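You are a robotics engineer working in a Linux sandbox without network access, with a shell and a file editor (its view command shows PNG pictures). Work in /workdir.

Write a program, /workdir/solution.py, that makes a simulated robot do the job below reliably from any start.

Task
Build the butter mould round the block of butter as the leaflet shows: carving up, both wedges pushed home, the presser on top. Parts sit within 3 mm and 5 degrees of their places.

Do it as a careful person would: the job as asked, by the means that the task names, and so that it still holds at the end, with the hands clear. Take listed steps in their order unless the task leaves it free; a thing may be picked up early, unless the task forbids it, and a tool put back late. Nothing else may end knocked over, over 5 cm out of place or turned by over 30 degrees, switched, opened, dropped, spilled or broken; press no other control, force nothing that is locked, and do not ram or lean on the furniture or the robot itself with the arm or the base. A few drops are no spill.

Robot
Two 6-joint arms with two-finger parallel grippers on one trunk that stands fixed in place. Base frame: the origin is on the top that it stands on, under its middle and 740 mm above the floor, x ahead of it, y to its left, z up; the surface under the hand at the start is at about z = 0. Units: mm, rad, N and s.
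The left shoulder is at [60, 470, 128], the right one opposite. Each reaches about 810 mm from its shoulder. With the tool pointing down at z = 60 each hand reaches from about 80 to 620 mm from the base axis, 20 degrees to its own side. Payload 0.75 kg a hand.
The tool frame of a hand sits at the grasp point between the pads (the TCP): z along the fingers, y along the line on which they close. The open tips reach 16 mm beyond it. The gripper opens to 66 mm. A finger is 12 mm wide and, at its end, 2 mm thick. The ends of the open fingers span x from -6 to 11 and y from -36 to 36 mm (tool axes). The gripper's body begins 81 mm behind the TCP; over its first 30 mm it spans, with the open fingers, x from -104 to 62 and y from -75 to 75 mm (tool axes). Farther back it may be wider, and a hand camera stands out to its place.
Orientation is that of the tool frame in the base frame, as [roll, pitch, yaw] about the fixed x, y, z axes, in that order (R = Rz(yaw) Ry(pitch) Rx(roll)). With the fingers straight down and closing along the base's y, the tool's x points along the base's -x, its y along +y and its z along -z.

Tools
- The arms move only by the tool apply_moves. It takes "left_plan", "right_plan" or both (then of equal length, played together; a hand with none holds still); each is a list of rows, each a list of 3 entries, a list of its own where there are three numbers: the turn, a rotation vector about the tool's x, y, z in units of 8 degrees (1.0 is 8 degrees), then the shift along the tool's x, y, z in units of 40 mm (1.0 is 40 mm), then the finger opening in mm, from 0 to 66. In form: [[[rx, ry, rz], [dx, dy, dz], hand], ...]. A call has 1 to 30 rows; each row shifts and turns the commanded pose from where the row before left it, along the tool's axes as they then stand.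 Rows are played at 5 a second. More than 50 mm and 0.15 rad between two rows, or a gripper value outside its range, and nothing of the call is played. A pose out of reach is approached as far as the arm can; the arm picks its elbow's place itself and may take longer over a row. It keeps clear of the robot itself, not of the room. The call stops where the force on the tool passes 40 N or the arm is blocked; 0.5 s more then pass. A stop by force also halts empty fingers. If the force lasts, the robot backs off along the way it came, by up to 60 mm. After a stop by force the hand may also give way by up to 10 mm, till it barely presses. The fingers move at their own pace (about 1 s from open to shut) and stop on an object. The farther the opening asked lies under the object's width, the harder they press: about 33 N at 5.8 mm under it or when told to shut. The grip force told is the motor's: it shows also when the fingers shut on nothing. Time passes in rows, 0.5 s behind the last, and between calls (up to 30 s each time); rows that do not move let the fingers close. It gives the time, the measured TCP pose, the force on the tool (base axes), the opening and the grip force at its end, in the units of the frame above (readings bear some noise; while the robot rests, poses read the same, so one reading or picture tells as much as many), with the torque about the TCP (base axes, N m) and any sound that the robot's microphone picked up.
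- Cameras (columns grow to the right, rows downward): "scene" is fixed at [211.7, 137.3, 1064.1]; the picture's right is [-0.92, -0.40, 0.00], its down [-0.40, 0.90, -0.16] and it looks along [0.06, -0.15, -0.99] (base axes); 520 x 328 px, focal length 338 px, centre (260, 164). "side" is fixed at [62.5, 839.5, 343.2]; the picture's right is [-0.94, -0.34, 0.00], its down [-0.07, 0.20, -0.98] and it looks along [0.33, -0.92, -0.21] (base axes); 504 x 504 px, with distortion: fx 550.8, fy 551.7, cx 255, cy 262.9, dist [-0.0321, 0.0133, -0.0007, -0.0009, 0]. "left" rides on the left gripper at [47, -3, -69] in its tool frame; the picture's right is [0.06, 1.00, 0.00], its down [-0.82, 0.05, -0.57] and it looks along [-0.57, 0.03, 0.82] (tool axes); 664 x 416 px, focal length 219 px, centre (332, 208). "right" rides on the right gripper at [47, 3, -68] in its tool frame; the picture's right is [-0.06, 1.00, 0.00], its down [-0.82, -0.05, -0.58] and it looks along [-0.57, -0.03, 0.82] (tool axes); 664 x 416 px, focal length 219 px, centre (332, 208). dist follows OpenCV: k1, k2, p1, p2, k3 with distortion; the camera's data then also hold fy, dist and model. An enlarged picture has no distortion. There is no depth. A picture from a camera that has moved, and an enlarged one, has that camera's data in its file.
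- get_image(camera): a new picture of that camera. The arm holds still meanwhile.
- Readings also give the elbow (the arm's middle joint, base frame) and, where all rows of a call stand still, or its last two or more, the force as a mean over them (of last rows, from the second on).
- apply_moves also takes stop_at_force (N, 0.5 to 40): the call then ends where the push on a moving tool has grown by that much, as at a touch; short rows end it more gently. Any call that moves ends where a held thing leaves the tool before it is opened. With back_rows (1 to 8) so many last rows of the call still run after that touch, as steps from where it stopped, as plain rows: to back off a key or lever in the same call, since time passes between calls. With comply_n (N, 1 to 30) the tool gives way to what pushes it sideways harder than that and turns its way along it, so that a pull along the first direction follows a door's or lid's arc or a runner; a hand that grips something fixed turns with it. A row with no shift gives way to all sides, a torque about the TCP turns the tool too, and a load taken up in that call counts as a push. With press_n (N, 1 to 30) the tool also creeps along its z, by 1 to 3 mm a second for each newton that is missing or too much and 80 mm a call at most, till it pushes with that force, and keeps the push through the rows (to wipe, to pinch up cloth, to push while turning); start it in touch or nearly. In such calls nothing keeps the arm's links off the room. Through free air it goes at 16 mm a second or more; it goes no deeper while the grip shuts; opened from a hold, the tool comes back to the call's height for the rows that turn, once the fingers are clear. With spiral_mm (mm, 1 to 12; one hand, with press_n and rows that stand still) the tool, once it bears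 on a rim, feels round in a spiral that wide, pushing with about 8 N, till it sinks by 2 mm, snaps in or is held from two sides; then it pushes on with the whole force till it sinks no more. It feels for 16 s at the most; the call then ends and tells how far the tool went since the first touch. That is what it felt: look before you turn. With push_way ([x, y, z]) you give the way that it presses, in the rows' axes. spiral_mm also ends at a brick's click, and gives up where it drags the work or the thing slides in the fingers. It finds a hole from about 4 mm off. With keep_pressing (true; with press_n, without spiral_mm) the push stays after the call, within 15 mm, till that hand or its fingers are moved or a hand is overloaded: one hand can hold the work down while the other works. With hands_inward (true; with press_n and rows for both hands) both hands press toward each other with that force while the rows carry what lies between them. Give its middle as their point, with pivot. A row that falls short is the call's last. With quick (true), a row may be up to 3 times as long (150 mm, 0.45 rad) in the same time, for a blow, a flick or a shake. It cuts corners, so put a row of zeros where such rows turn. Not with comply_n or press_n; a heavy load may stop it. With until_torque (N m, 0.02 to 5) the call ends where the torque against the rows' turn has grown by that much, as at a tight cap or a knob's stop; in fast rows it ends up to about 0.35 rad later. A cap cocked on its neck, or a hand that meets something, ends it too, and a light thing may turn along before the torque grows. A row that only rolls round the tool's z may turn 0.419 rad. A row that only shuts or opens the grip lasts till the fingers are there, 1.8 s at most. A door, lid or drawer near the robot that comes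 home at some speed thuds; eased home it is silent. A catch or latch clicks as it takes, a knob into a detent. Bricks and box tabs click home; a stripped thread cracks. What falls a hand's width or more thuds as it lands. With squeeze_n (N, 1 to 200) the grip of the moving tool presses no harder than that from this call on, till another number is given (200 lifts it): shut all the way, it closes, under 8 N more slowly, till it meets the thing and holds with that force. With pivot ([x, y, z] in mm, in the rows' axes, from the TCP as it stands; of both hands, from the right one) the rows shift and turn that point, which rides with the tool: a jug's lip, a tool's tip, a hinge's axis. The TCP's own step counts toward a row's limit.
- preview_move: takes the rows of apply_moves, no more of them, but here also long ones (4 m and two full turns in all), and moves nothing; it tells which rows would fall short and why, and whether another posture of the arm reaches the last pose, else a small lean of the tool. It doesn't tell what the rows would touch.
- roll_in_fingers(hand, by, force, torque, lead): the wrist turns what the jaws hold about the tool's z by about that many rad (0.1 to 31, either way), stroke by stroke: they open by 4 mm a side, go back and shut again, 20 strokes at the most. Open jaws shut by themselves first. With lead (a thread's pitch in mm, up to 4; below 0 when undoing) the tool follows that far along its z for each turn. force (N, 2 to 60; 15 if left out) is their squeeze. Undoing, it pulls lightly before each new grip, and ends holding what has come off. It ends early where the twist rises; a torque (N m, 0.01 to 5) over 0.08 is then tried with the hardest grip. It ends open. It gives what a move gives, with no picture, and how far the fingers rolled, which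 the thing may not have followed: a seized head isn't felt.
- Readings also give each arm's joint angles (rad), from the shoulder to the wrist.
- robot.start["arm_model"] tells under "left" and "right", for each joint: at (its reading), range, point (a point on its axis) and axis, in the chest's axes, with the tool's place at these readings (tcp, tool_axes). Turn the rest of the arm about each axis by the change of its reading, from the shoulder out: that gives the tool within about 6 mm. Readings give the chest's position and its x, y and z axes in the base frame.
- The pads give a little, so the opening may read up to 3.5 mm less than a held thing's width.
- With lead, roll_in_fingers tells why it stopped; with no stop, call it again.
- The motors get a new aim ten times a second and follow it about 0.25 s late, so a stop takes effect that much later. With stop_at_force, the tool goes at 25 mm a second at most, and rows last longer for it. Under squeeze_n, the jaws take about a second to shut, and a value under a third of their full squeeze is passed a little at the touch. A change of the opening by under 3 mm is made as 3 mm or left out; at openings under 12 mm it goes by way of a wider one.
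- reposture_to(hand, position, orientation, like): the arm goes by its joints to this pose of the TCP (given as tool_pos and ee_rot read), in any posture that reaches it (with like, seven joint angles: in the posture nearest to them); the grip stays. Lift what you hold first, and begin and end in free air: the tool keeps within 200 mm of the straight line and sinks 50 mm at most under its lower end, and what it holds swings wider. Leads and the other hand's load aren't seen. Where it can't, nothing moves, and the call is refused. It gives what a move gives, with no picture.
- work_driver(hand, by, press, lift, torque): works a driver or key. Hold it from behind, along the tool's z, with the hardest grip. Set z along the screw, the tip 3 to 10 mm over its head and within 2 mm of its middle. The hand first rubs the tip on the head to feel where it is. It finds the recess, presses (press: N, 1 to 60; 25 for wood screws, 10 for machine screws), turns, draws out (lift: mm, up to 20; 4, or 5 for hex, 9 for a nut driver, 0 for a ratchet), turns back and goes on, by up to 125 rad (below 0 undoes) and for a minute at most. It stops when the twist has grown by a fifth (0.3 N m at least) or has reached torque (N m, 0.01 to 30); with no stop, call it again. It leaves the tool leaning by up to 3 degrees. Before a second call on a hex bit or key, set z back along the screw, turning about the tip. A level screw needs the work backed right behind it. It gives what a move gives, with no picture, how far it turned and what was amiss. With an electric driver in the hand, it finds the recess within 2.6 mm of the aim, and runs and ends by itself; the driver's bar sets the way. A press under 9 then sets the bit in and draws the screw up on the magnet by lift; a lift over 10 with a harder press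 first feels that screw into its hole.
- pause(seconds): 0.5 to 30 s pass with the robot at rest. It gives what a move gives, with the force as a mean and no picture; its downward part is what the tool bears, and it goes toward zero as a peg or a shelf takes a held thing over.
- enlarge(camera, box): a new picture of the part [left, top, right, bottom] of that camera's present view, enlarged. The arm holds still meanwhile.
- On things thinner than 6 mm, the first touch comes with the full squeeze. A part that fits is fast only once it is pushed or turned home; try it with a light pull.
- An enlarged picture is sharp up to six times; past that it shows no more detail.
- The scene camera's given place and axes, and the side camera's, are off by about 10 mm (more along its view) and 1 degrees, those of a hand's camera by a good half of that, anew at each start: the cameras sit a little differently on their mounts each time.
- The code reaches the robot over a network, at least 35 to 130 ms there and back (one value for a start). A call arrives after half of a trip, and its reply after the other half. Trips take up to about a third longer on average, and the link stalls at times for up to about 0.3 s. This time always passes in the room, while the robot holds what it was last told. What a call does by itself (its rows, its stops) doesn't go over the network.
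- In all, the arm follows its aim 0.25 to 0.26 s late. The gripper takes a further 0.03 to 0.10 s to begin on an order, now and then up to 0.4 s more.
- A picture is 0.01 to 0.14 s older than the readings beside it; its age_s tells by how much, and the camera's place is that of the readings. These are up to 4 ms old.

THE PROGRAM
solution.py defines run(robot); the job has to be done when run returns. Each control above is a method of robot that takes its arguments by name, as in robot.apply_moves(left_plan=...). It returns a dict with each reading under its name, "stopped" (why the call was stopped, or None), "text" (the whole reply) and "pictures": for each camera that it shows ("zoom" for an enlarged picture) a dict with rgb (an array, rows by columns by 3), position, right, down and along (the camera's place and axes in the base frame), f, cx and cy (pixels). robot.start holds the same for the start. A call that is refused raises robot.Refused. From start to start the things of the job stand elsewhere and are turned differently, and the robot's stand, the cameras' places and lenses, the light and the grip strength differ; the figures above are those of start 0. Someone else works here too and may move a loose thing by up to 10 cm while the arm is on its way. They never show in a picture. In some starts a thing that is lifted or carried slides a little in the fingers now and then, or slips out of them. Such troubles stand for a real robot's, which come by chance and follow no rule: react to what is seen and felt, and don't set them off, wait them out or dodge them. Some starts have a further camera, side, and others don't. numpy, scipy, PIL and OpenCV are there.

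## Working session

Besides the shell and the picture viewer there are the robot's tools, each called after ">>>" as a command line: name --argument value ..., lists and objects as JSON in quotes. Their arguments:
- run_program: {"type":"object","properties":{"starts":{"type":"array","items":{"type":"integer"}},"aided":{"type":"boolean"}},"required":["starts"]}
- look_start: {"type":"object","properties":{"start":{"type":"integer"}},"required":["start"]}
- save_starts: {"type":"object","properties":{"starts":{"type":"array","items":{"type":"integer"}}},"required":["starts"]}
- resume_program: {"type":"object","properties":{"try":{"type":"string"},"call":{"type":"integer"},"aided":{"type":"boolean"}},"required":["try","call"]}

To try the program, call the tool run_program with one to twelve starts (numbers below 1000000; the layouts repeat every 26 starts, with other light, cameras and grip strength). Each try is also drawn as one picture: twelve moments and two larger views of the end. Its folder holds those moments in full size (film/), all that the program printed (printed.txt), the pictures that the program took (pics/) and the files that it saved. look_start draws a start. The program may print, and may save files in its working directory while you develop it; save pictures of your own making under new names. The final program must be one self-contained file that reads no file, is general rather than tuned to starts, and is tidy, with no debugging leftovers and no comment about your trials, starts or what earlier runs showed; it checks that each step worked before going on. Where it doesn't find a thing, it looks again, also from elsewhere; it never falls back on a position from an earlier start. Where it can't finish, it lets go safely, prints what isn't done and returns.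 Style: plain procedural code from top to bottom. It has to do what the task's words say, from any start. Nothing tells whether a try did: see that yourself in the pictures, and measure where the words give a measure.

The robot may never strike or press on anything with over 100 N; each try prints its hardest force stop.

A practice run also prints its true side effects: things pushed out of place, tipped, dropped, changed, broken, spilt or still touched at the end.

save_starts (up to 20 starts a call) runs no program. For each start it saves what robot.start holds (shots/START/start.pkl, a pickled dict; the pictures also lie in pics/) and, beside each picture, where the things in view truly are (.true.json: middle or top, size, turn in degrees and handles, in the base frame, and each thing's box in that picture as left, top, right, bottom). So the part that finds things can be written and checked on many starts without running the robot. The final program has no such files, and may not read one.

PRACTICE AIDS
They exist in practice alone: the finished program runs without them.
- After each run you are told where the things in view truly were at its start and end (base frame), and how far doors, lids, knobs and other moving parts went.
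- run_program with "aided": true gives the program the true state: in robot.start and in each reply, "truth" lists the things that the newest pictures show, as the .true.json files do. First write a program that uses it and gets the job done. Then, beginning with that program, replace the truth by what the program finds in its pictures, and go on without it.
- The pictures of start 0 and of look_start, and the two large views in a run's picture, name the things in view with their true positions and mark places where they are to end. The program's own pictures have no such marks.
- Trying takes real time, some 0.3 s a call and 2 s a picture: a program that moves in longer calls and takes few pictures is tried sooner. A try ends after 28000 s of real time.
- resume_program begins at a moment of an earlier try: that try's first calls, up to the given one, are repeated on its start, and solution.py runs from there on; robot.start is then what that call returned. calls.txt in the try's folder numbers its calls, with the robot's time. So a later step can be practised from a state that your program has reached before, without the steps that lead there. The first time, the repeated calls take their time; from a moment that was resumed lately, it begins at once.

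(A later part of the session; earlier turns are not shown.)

View /workdir/m.png

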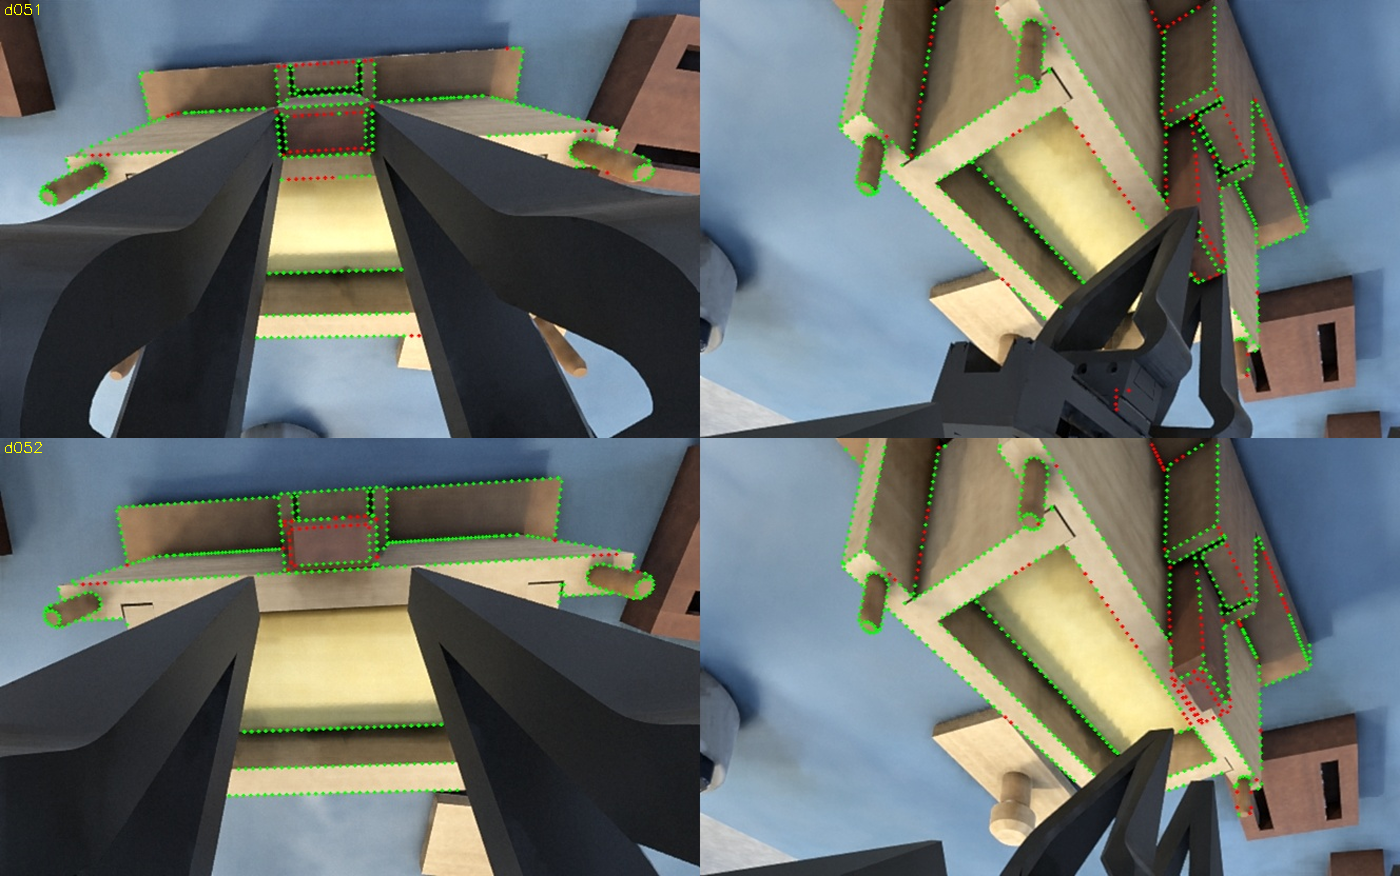

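```bash
cd /workdir; cat src/30_vision.py src/40_motion.py
```

```text
# ---------------------------------------------------------------- fitting the models to pictures

TABLE_TOP = 1.0
# Brightness and two colour differences, from the logarithms of red, green and blue.
TINTS = np.array([[1 / 3, 1 / 3, 1 / 3], [0.9, 0, -0.9], [-0.6, 1.2, -0.6]])
STUFFS = list(COLOUR)
LOG_COLOUR = np.log([COLOUR[stuff] for stuff in STUFFS])


def project(view, points):
    """Pixels and depths of points of the world."""
    local = carry(inv(world(view['camera'])), points)
    return view['f'] * local[..., :2] / np.maximum(local[..., 2:], 1) + view['centre'], local[..., 2]


def rays(view, pixels):
    local = np.c_[(pixels - view['centre']) / view['f'], np.ones(len(pixels))]
    return local @ world(view['camera'])[:3, :3].T


def inside(view, pixels, border=0):
    size = np.array(view['rgb'].shape[1::-1])
    return np.all((pixels > border) & (pixels < size - border), -1)


def cast(view, pixels, names=NODES):
    """Depth, surface normal and stuff that the models show at these pixels."""
    eye, way = world(view['camera'])[:3, 3], rays(view, pixels)
    depth = (TABLE_TOP - eye[2]) / np.minimum(way[:, 2], -1e-3)
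    normal = np.tile([0, 0, 1.0], (len(way), 1))
    stuff = np.full(len(way), STUFFS.index('table'))
    length = norm(way, axis=1)
    for name in names:
        pose = world(name)
        start, local = carry(inv(pose), eye), way @ pose[:3, :3]
        for solid in NODES[name]['solids']:
            to_middle = solid['middle'] - start
            near = np.flatnonzero((local @ to_middle / length) ** 2 > to_middle @ to_middle - solid['radius'] ** 2)
            if not len(near):
                continue
            slope = local[near] @ solid['normals'].T + 1e-12
            reach = (solid['offsets'] - solid['normals'] @ start) / slope
            entries = np.where(slope < 0, reach, -1e9)
            entry = entries.max(1)
            hit = (entry < np.where(slope < 0, 1e9, reach).min(1)) & (entry > 0) & (entry < depth[near])
            depth[near[hit]] = entry[hit]
            normal[near[hit]] = solid['normals'][entries[hit].argmax(1)] @ pose[:3, :3].T
            stuff[near[hit]] = STUFFS.index(solid['stuff'])
    return depth, normal, stuff


def edge_marks(view, names, spacing=7):
    """Points on the edges of these nodes that should show, with the change of colour across them."""
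    rows = []
    for number, name in enumerate(names):
        edges, pose = np.concatenate([solid['edges'] for solid in NODES[name]['solids']]), world(name)
        ends, depth = project(view, carry(pose, edges))
        length = norm(ends[:, 1] - ends[:, 0], axis=1)
        count = (np.clip(np.round(length / spacing), length > 2.5, 150) * (depth.max(1) > 15)).astype(int)
        edge = np.repeat(np.arange(len(edges)), count)
        share = (np.arange(len(edge)) - (np.cumsum(count) - count)[edge] + 0.5) / count[edge]
        run = edges[edge, 1] - edges[edge, 0]
        point = edges[edge, 0] + run * share[:, None]
        pixel, depth = project(view, carry(pose, point))
        along = project(view, carry(pose, point + 1e-4 * run))[0] - pixel
        along /= norm(along, axis=1, keepdims=True) + 1e-12
        row = np.c_[point, pixel, -along[:, 1], along[:, 0], depth, np.full(len(edge), number)]
        rows.append(row[(depth > 15) & inside(view, pixel, 6)])
    rows = np.concatenate(rows)
    pixel, across, depth = rows[:, 3:5], rows[:, 5:7], rows[:, 7]
    probes = [pixel + step * across for step in (-0.25, 0.25, -2.5, 2.5)]
    reach, normal, stuff = [a.reshape(4, len(rows), *a.shape[1:]) for a in cast(view, np.concatenate(probes))]
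    spot = rays(view, pixel) * depth[:, None]
    touches = np.array([abs(np.sum(normal[k] * (rays(view, probes[k]) * reach[k][:, None] - spot), 1)) < 0.05
                        for k in (0, 1)])
    in_sight = touches.any(0) & (touches | (reach[:2] > depth)).all(0)
    in_sight &= reach[:2].max(0) > depth * (1 - 2 / view['f']) - 0.4
    shows = (np.sum(normal[0] * normal[1], 1) < 0.8) | (stuff[0] != stuff[1])
    shows |= ~touches.all(0) & (abs(reach[0] - reach[1]) > 2)
    shade = LOG_COLOUR[stuff] + 0.45 * np.clip(normal[..., 2:], 0, 1)
    alone = (abs(shade[2:] - shade[:2]).max(2) < np.maximum(0.6 * abs(shade[1] - shade[0]).max(1), 0.15)).all(0)
    black = stuff[:2] == STUFFS.index('black')
    change = (shade[1] - shade[0]) @ TINTS.T
    change[black.any(0), 1:] = 0
    keep = in_sight & shows & alone & ~black.all(0)
    return dict(names=names, point=rows[keep, :3], across=across[keep], node=rows[keep, 8].astype(int),
                change=change[keep], plain=(stuff[0] != stuff[1])[keep])


def marks_in_world(marks):
    poses = np.array([world(name) for name in marks['names']])[marks['node']]
    return np.einsum('nij,nj->ni', poses[:, :3, :3], marks['point']) + poses[:, :3, 3]


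def edge_strength(slope, change):
    """How well a slope of the tints agrees with the expected change of colour."""
    size = norm(change, axis=-1)
    agreeing = np.sum(slope * change, -1) / (size + 1e-9)
    return np.where(size > 0.2, np.maximum(agreeing, -0.25 * agreeing), 0.7 * abs(slope[..., 0]))


def find_edges(view, marks, spread):
    """For each mark the nearest good edge of the picture, and how far it can be trusted."""
    pixel, across = project(view, marks_in_world(marks))[0], marks['across']
    if not len(pixel):
        return pixel, np.zeros(0)
    offsets = np.arange(-int(2.5 * spread) - 4, int(2.5 * spread) + 5)
    profile = 0
    for step in range(-2, 3):
        start = pixel + step * across[:, ::-1] * (1, -1) - 0.5
        grid = (start[:, None] + offsets[:, None] * across[:, None]).astype(np.float32)
        profile += cv2.remap(view['rgb'], grid, None, cv2.INTER_LINEAR, borderMode=cv2.BORDER_REPLICATE) / 5
    level = cv2.blur(profile, (9, 1)) + 12
    slope = cv2.filter2D(profile, -1, np.array([[-0.25, -0.5, 0, 0.5, 0.25]]))
    strength = edge_strength((slope / level) @ TINTS.T, marks['change'][:, None])
    peak = np.zeros(strength.shape, bool)
    peak[:, 2:-2] = (strength[:, 2:-2] > strength[:, 1:-3]) & (strength[:, 2:-2] >= strength[:, 3:-1])
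    merit = peak * strength ** 2 / (strength ** 2 + 0.07 ** 2) * np.exp(-0.5 * (offsets / (spread + 0.7)) ** 2)
    each, best = np.arange(len(pixel)), np.clip(merit.argmax(1), 2, len(offsets) - 3)
    strength = edge_strength((slope / level[each, best][:, None]) @ TINTS.T, marks['change'][:, None])
    before, top, after = (strength[each, best + k] for k in (-1, 0, 1))
    offset = offsets[best] + np.clip(0.5 * (before - after) / np.minimum(before - 2 * top + after, -1e-6), -1, 1)
    return pixel + offset[:, None] * across, (merit.max(1) > 0) * top ** 2 / (top ** 2 + 0.07 ** 2)


def sensitivity(view, marks, free):
    """By how many pixels each mark moves across its edge as each free node shifts and turns."""
    camera, points = world(view['camera']), marks_in_world(marks)
    local = carry(inv(camera), points)
    pull = np.c_[marks['across'], -np.sum(marks['across'] * local[:, :2], 1) / local[:, 2]]
    pull = pull * view['f'] / local[:, 2:] @ camera[:3, :3].T
    columns = []
    for name in free:
        sign = np.array([rides_on(seen, name) for seen in marks['names']], float) - rides_on(view['camera'], name)
        pose = world(name)
        own = pull @ pose[:3, :3]
        columns.append(sign[marks['node'], None] * np.c_[own, np.cross(carry(inv(pose), points), own)])
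    return np.hstack(columns)


def fit(sights, free, spreads=(6, 4, 2.5, 1.5, 1), expected=None):
    """Move the free nodes till the models lie on the pictures' edges.

    sights lists (view, names of the nodes to fit in it); free gives each node's leeway round its
    expected pose, as six standard deviations or as a covariance. Returns, for each name, the share of its
    edges found; a missing edge counts less where it has the same stuff on both sides.
    """
    expected = {name: NODES[name]['pose'] for name in free} | (expected or {})
    stiffness = inv(block_diag(*[each if np.ndim(each) == 2 else np.diag(each) ** 2 for each in free.values()]))
    for spread in spreads:
        found = []
        for view, names in sights:
            marks = view['marks'] = edge_marks(view, names)
            found.append((view, marks) + find_edges(view, marks, spread))
        for narrowing in (0.8, 0.55, 0.35):
            strain = np.concatenate([to_steps(inv(expected[name]) @ NODES[name]['pose']) for name in free])
            matrix, drive = stiffness.copy(), -stiffness @ strain
            for view, marks, edge, trust in found:
                miss = np.sum((edge - project(view, marks_in_world(marks))[0]) * marks['across'], 1)
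                weight = trust / (1 + (miss / max(0.7, spread * narrowing)) ** 2) ** 2 / (1 + 0.3 * spread) ** 2
                slopes = sensitivity(view, marks, free)
                matrix += slopes.T * weight @ slopes
                drive += slopes.T * weight @ miss
                marks['good'] = (abs(miss) < 1.2) & (trust > 0.25)
            for name, steps in zip(free, np.linalg.solve(matrix, drive).reshape(-1, 6)):
                NODES[name]['pose'] = NODES[name]['pose'] @ from_steps(steps)
    tally = {}
    for view, marks, _, _ in found:
        counts = np.c_[marks['good'], np.where(marks['good'] | marks['plain'], 1, 0.4)]
        view['share'] = counts[:, 0].sum() / (counts[:, 1].sum() + 5)
        for number, name in enumerate(marks['names']):
            for key in (name, 'all'):
                tally[key] = tally.get(key, (0, 5)) + counts[marks['node'] == number].sum(0)
    return {name: good / count for name, (good, count) in tally.items()}


def steps_grid(**ranges):
    """All combinations of small motions; each axis is given as (extent, spacing)."""
    axes = []
    for axis in ('x', 'y', 'z', 'rx', 'ry', 'rz'):
        extent, spacing = ranges.get(axis, (0, 1))
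        axes.append(np.arange(-round(extent / spacing), round(extent / spacing) + 1) * spacing)
    return np.stack(np.meshgrid(*axes), -1).reshape(-1, 6).astype(float)


def best_motion(sights, pivot, steps, blur_mm):
    """Of the given motions about the pivot, the one that best lays the models on the edges."""
    score, turns = np.zeros(len(steps)), Rotation.from_rotvec(steps[:, 3:]).as_matrix()
    for view, names in sights:
        marks = edge_marks(view, names, 10)
        if not len(marks['node']):
            continue
        some = RANDOM.permutation(len(marks['node']))[:200]
        points, across = marks_in_world(marks)[some], marks['across'][some].astype(np.float32)
        blur = np.clip(blur_mm * view['f'] / np.median(project(view, points)[1]), 1, 12)
        tints = (np.log(cv2.GaussianBlur(view['rgb'], (0, 0), blur) + 12) @ TINTS.T).astype(np.float32)
        slopes = [cv2.Sobel(tints, -1, dx, 1 - dx, scale=0.3 * blur) for dx in (1, 0)]
        local = carry(inv(pivot), points)
        for some_steps in np.array_split(np.arange(len(steps)), len(steps) // 2000 + 1):
            tried = local @ turns[some_steps].transpose(0, 2, 1) + steps[some_steps, None, :3]
            pixel = (project(view, carry(pivot, tried))[0] - 0.5).astype(np.float32)
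            right, down = (cv2.remap(slope, pixel, None, cv2.INTER_NEAREST) for slope in slopes)
            strength = edge_strength(right * across[:, :1] + down * across[:, 1:], marks['change'][some])
            strength = np.maximum(strength - norm(right * across[:, 1:] - down * across[:, :1], axis=-1), 0)
            score[some_steps] += np.sum(strength / (strength + 0.25), 1)
    return pivot @ from_steps(steps[np.argmax(score - 1e-6 * norm(steps, axis=1))]) @ inv(pivot)


# ---------------------------------------------------------------- moving an arm

# q: the joints as read. aim: where the last order would leave them in free air. side: the way each joint
# last moved. errors: what the six readings and the shoulder's place are off by, and spread: the covariance
# of that. bias: how the true tool pose is turned and shifted beyond that, where the hand now is.
ARM = {hand: dict(side=np.zeros(6), opening=66, load=None, mishaps=0, errors=np.zeros(9), bias=np.eye(4),
                  spread=np.diag([0.015, 0.02, 0.02, 0.04, 0.04, 0.04, 5, 5, 1]) ** 2) for hand in HANDS}
LINK = {}
# The parts that may lie any way up; and those that have to be looked for, with the pose last known.
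FALLEN, LOST = set(), {}
# How far a hand may be from where even a well known arm puts it.
HAND_LEEWAY = np.array([2.5, 2.5, 2.5, 0.012, 0.012, 0.012])


class Trouble(Exception):
    """A step did not work."""


def model_pose(hand, q, errors):
    return shift(*errors[6:]) @ tool_at(hand, q + errors[:6])


def true_pose(hand, q):
    tool, bias = model_pose(hand, q, ARM[hand]['errors']), ARM[hand]['bias']
    return frame(bias[:3, :3] @ tool[:3, :3], tool[:3, 3] + bias[:3, 3])


def reach(hand, tool):
    """Joint readings at which the hand truly has this pose, or None."""
    bias, errors = ARM[hand]['bias'], ARM[hand]['errors']
    q = joints_for(hand, frame(bias[:3, :3].T @ tool[:3, :3], tool[:3, 3] - bias[:3, 3] - errors[6:]))
    if q is None or np.any(q - errors[:6] < JOINT_LOW) or np.any(q - errors[:6] > JOINT_HIGH):
        return None
    return q - errors[:6]


def hand_doubt(hand):
    """How each error of the arm moves the hand where it now is, and the covariance of the hand's pose."""
    arm = ARM[hand]
    back = inv(model_pose(hand, arm['q'], arm['errors']))
    slopes = np.transpose([to_steps(back @ model_pose(hand, arm['q'], arm['errors'] + step)) * 1e4
                           for step in np.eye(9) / 1e4])
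    return slopes, slopes @ arm['spread'] @ slopes.T + np.diag(HAND_LEEWAY ** 2)


def learn(hand, lasting):
    """Take over the hand's pose as the cameras saw it: for this place, or also as a lesson on the arm's errors."""
    arm, seen = ARM[hand], world(hand)
    if lasting:
        slopes, doubt = hand_doubt(hand)
        gain = arm['spread'] @ slopes.T @ inv(doubt)
        arm['errors'] = arm['errors'] + gain @ to_steps(inv(model_pose(hand, arm['q'], arm['errors'])) @ seen)
        arm['spread'] = arm['spread'] - gain @ slopes @ arm['spread']
    tool = model_pose(hand, arm['q'], arm['errors'])
    arm['bias'] = frame(seen[:3, :3] @ tool[:3, :3].T, seen[:3, 3] - tool[:3, 3])


def note(reply):
    """Take over the readings of a reply."""
    for hand in HANDS:
        if hand + '_tool_pos' in reply:
            arm = ARM[hand]
            arm['q'], arm['gap'] = np.delete(reply[hand + '_joint angles'], 2), reply[hand + '_finger_gap']
            arm['force'] = np.array(reply[hand + '_wrist_force'])
            put(hand, None, true_pose(hand, arm['q']), GRIPPER)
            put(hand + ' finger 1', hand, shift(y=arm['gap'] / 2), FINGER)
            put(hand + ' finger 2', hand, shift(y=-arm['gap'] / 2), mirrored(FINGER, 1, -1)[len(FINGER):])


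def order_for(hand, q, side):
    """The pose to command so that the joints come to rest at q, allowing for sag and friction."""
    upper, lower = np.sin(q[1] + 0.2), np.sin(q[1] + q[2])
    sag = np.array([0, 18 * upper + 12 * lower, 9.5 * lower, 0, 0, 0])
    play = np.array([3.6, 2.8, 2, 2.8, 2.3, 5]) + 0.4 * abs(sag)
    return tool_at(hand, q + (side * play - sag) / 1000)


def lose(part):
    LOST[part] = world(part)
    attach(part, None, NOWHERE)


def holds(hand):
    return -4.5 < ARM[hand]['gap'] - ARM[hand]['grasp']['width'] < 2.5


def drive(hand, path, pace=1.0, **options):
    """Take the arm through a list of joint angles. Returns why it was stopped, or None."""
    arm = ARM[hand]
    orders = [order_for(hand, arm['aim'], arm['side'])]
    for q in path:
        moves = ((q - arm['aim']) * arm['side'] > 0) | (abs(q - arm['aim']) > 0.002)
        arm['side'] = np.where(moves, np.sign(q - arm['aim']), arm['side'])
        arm['aim'] = np.where(moves, q, arm['aim'])
        orders += between(orders[-1], order_for(hand, arm['aim'], arm['side']), 48 * pace, 0.145 * pace)
    rows = []
    for before, after in zip(orders, orders[1:] + orders[-1:]):
        steps = to_steps(inv(before) @ after)
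        rows.append([(steps[3:] / np.radians(8)).tolist(), (steps[:3] / 40).tolist(), arm['opening']])
    for some in np.array_split(np.arange(len(rows)), len(rows) // 30 + 1):
        reply = LINK['robot'].apply_moves(**{hand + '_plan': [rows[k] for k in some]}, **options)
        note(reply)
        stopped = reply['stopped'] or next((key for key in reply if 'out of reach' in key), None)
        empty = [each for each in HANDS if ARM[each]['load']
                 and (not holds(each) or each == hand and 'left the tool' in str(stopped))]
        if stopped or empty:
            arm.update(aim=arm['q'], side=np.zeros(6))
        for each in empty:
            part, ARM[each]['load'] = ARM[each]['load'], None
            lose(part)
            raise Trouble(f'the {kind(part)} slipped out of the {each} hand')
        if stopped:
            return stopped
    return None


def straight(hand, start, goal, mm=8):
    """Joint angles along the straight way between two tool poses, or None if it leaves the reach."""
    path = [reach(hand, tool) for tool in between(start, goal, mm, mm / 200)]
    if any(q is None for q in path) or abs(np.diff(path + path[-1:], axis=0)).max() > 0.5:
        return None
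    return path


def aimed(hand):
    """The true pose that the hand is heading for."""
    return true_pose(hand, ARM[hand]['aim'])


def push_to(hand, goal, mm=8, **options):
    """Aim the hand at a pose along a straight line, even if something holds it back."""
    path = straight(hand, aimed(hand), goal, mm)
    if path is None:
        raise Trouble(f'the {hand} hand cannot reach that far')
    return drive(hand, path, **options)


def miss_of(hand, goal):
    """Points that matter, in the tool's axes: the foot of its load, or the jaws. And how far they are off."""
    points = oblong(-8, 8, -30, 30, 13)
    if ARM[hand]['load']:
        points = carry(inv(world(hand)) @ world(ARM[hand]['load']), foot_of(ARM[hand]['load']))
    return points, carry(world(hand), points) - carry(goal, points)


def allow_for(hand, points, miss):
    """Put a miss down to errors of the joints, so that the next move makes up for it. Each joint that
    moves brings in a small error of its own, so as few of them are used as will do."""
    q = ARM[hand]['q']
    moved = [carry(true_pose(hand, q + step), points) - carry(true_pose(hand, q), points) for step in np.eye(6) / 1e3]
    slopes, miss = (np.array(moved) * (1, 1, 0.5)).reshape(6, -1).T * 1e3, (miss * (1, 1, 0.5)).ravel()
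    options = []
    for used in itertools.product((0, 1), repeat=6):
        some = slopes * used
        error = np.linalg.solve(some.T @ some + 4e3 * np.eye(6), some.T @ miss)
        options.append((norm(miss - some @ error) ** 2 + norm(0.002 * some) ** 2 + 4e3 * error @ error, error))
    error = min(options, key=lambda option: option[0])[1]
    ARM[hand]['aim'] = ARM[hand]['aim'] + 0.85 * error
    return error.any()


def go_to(hand, goal, mm=12, within=1.5):
    """Bring the hand to a pose through free air, in a straight line, and correct what it falls short."""
    for tries_left in range(5, -1, -1):
        stopped = push_to(hand, goal, mm)
        points, miss = miss_of(hand, goal)
        if stopped or norm(miss.mean(0)) > 9:
            raise Trouble(f'the {hand} hand met something')
        if norm(miss * (1, 1, 0.5), axis=1).max() < within or not tries_left or not allow_for(hand, points, miss):
            return


def set_fingers(hand, opening, **options):
    ARM[hand]['opening'] = float(opening)
    drive(hand, [], **options)


# ---------------------------------------------------------------- keeping clear

def box_points(box, spacing):
    """Points over the surface of a box."""
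    axes = [np.linspace(low, high, int((high - low) / spacing) + 2) for low, high in np.reshape(box, (3, 2))]
    points = np.stack(np.meshgrid(*axes), -1).reshape(-1, 3)
    return points[np.any((points == points.min(0)) | (points == points.max(0)), 1)]


def finger_points():
    rings = np.concatenate([np.linspace(low, high, count, endpoint=False) for low, high, count
                            in zip(FINGER_OUTLINES, FINGER_OUTLINES[1:], (7, 3, 2))])
    return np.r_[rings, (rings + np.roll(rings, 1, 1)) / 2].reshape(-1, 3)


FINGER_POINTS = finger_points()
BODY_POINTS = np.concatenate([box_points(box, 35) for box in GRIPPER_BOXES])
# The robot's own post, the far end of its working space, and the round feet of its arms.
FIXED_BOXES = [(np.eye(4), box) for box in ((-50, 50, -50, 50, 0, 40), (-25, 25, -25, 25, 0, 1100),
                                            (770, 900, -1500, 1500, 0, 500))]
FIXED_BOXES += [(shift(*SHOULDER[hand][:2]) @ rot_z(turn), box)
                for hand in HANDS for turn in np.radians(range(0, 180, 30))
                for box in ((-120, 120, -32, 32, 0, 92), (-58, 58, -15, 15, 0, 160))]


def jaw_points(opening):
    finger = FINGER_POINTS + (0, opening / 2, 0)
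    return np.r_[finger, finger * (1, -1, 1)]


def hand_points(opening):
    return np.r_[jaw_points(opening)[::2], BODY_POINTS]


def thing_points(name, pose):
    return carry(pose, np.concatenate([box_points(box, 15) for box in BOXES[kind(name)]]))


def hand_boxes(tool, opening):
    boxes = list(GRIPPER_BOXES)
    for points in np.split(FINGER_POINTS[:len(FINGER_POINTS) // 2], 4):
        low, high = points.min(0) + (0, opening / 2, -6), points.max(0) + (2, opening / 2 + 2, 0)
        boxes += [(low[0], high[0], y0, y1, low[2], high[2]) for y0, y1 in ((low[1], high[1]), (-high[1], -low[1]))]
    return [(tool, box) for box in boxes]


def arm_boxes(hand, q):
    elbow, wrist, _ = arm_links(hand, q)
    boxes = []
    for start, end in ((SHOULDER[hand], elbow), (elbow, wrist)):
        way = end - start
        pose = shift(*start) @ rot_z(np.arctan2(way[1], way[0])) @ rot_y(np.arctan2(norm(way[:2]), way[2]))
        boxes.append((pose, (-45, 45, -50, 50, -30, norm(way) + 35)))
    return boxes


def thing_boxes(names):
    return [(world(name), box) for name in names for box in BOXES[kind(name)]]


def surroundings(hand, leave_out=(), other_arm=True):
    """All that this hand has to keep clear of, as (pose, box)."""
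    boxes = list(FIXED_BOXES)
    names = things()
    if other_arm:
        other = OTHER[hand]
        boxes += arm_boxes(other, ARM[other]['q']) + hand_boxes(world(other), ARM[other]['gap'])
        names += things(other)
    return boxes + thing_boxes(name for name in names if name not in leave_out)


def distance_to(boxes, points):
    """For each row of points, the least distance to the boxes."""
    least = np.full(len(points), 1e3)
    middle = points.mean(1)
    radius = norm(points - middle[:, None], axis=2).max()
    for pose, box in boxes:
        low, high = np.array(box[::2]), np.array(box[1::2])
        centre, half = carry(pose, (low + high) / 2), (high - low) / 2
        near = norm(np.maximum(abs((middle - centre) @ pose[:3, :3]) - half, 0), axis=1) < radius + 60
        if near.any():
            out = abs((points[near] - centre) @ pose[:3, :3]) - half
            distance = np.sqrt(np.sum(np.maximum(out, 0) ** 2, 2)) + np.minimum(out.max(2), 0)
            least[near] = np.minimum(least[near], distance.min(1))
    return least


def clearance(hand, path, points, boxes, table=True):
    """For each posture, the room left round the arm and round these points of its tool."""
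    outline = np.array([carry(true_pose(hand, q), points) for q in path])
    limbs = np.array([np.linspace(*arm_links(hand, q)[:2], 7) for q in path])
    room = np.minimum(distance_to(boxes, outline), distance_to(boxes, limbs) - 45)
    return np.minimum(room, outline[..., 2].min(1)) if table else room


def joint_line(start, goal, step=0.03):
    count = int(np.max(abs(goal - start) * (1, 1, 0.8, 0.5, 0.6, 0.3)) / step) + 1
    return list(np.linspace(start, goal, count + 1)[1:])


def find_route(hand, goal):
    """Postures that lead from here to the goal with room to spare, or None."""
    arm = ARM[hand]
    points = hand_points(arm['gap'])
    if arm['load']:
        points = np.r_[points, thing_points(arm['load'], inv(world(hand)) @ world(arm['load']))]
    boxes, start = surroundings(hand), arm['q']
    ends = np.array([start, goal])
    room_at_ends = np.minimum(clearance(hand, ends, points, boxes), 25) - 2

    def is_free(a, b):
        """The wanted room is 25 mm, less only near the two ends."""
        line = np.array(joint_line(a, b))
        wanted = np.minimum((room_at_ends + 45 * norm(line[:, None] - ends, axis=2)).min(1), 25)
        return all(np.all(clearance(hand, line[k::4], points, boxes) > wanted[k::4])
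                   for k in range(min(4, len(line))))

    trees = [[[start]], [[goal]]]
    for attempt in range(400):
        grown, other = trees[attempt % 2], trees[1 - attempt % 2]
        way = grown[0]
        if attempt:
            if attempt < 7 or RANDOM.random() < 0.5:
                way = grown[-1 if attempt < 7 else RANDOM.integers(len(grown))]
                rise = (0, 0, 45) if attempt < 7 else RANDOM.normal((0, 0, 35), 30)
                step = reach(hand, shift(*rise) @ true_pose(hand, way[-1]))
            else:
                target = start + (goal - start) * RANDOM.random()
                target += RANDOM.normal((0, -0.3, 0, 0, 0, 0), (0.3, 0.35, 0.35, 0.15, 0.35, 0.4))
                target = np.clip(target, JOINT_LOW, JOINT_HIGH)
                way = min(grown, key=lambda branch: norm(branch[-1] - target))
                step = way[-1] + (target - way[-1]) * min(1, RANDOM.uniform(0.1, 0.7) / norm(target - way[-1]))
            if step is None or not is_free(way[-1], step):
                continue
            way = way + [step]
            grown.append(way)
        rest = min(other, key=lambda branch: norm(branch[-1] - way[-1]))
        if is_free(way[-1], rest[-1]):
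            stops = (way + rest[::-1])[::-1 if attempt % 2 else 1]
            route = [stops.pop(0)]
            while stops:
                far = next((k for k in range(len(stops) - 1, 0, -1) if is_free(route[-1], stops[k])), 0)
                route.append(stops[far])
                stops = stops[far + 1:]
            return route
    return None


def travel(hand, goal):
    """Take the arm to a posture, round whatever is in the way. Where a row falls short, the way is planned anew."""
    ARM[hand]['bias'] = np.eye(4)
    for _ in range(3):
        route = find_route(hand, goal)
        if route is None:
            raise Trouble(f'no clear way for the {hand} hand')
        path = []
        for start, end in zip(route, route[1:]):
            count = len(joint_line(start, end, 0.04 if ARM[hand]['load'] else 0.055)) + 2
            share = np.arange(1, count + 1) / count
            path += list(start + np.outer(share - 0.1 * np.sin(2 * np.pi * share), end - start))
        stopped = drive(hand, path)
        ARM[hand]['aim'] = ARM[hand]['q']
        if not stopped:
            return
        if 'out of reach' not in stopped:
            break
    raise Trouble(f'the {hand} hand met something')
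```

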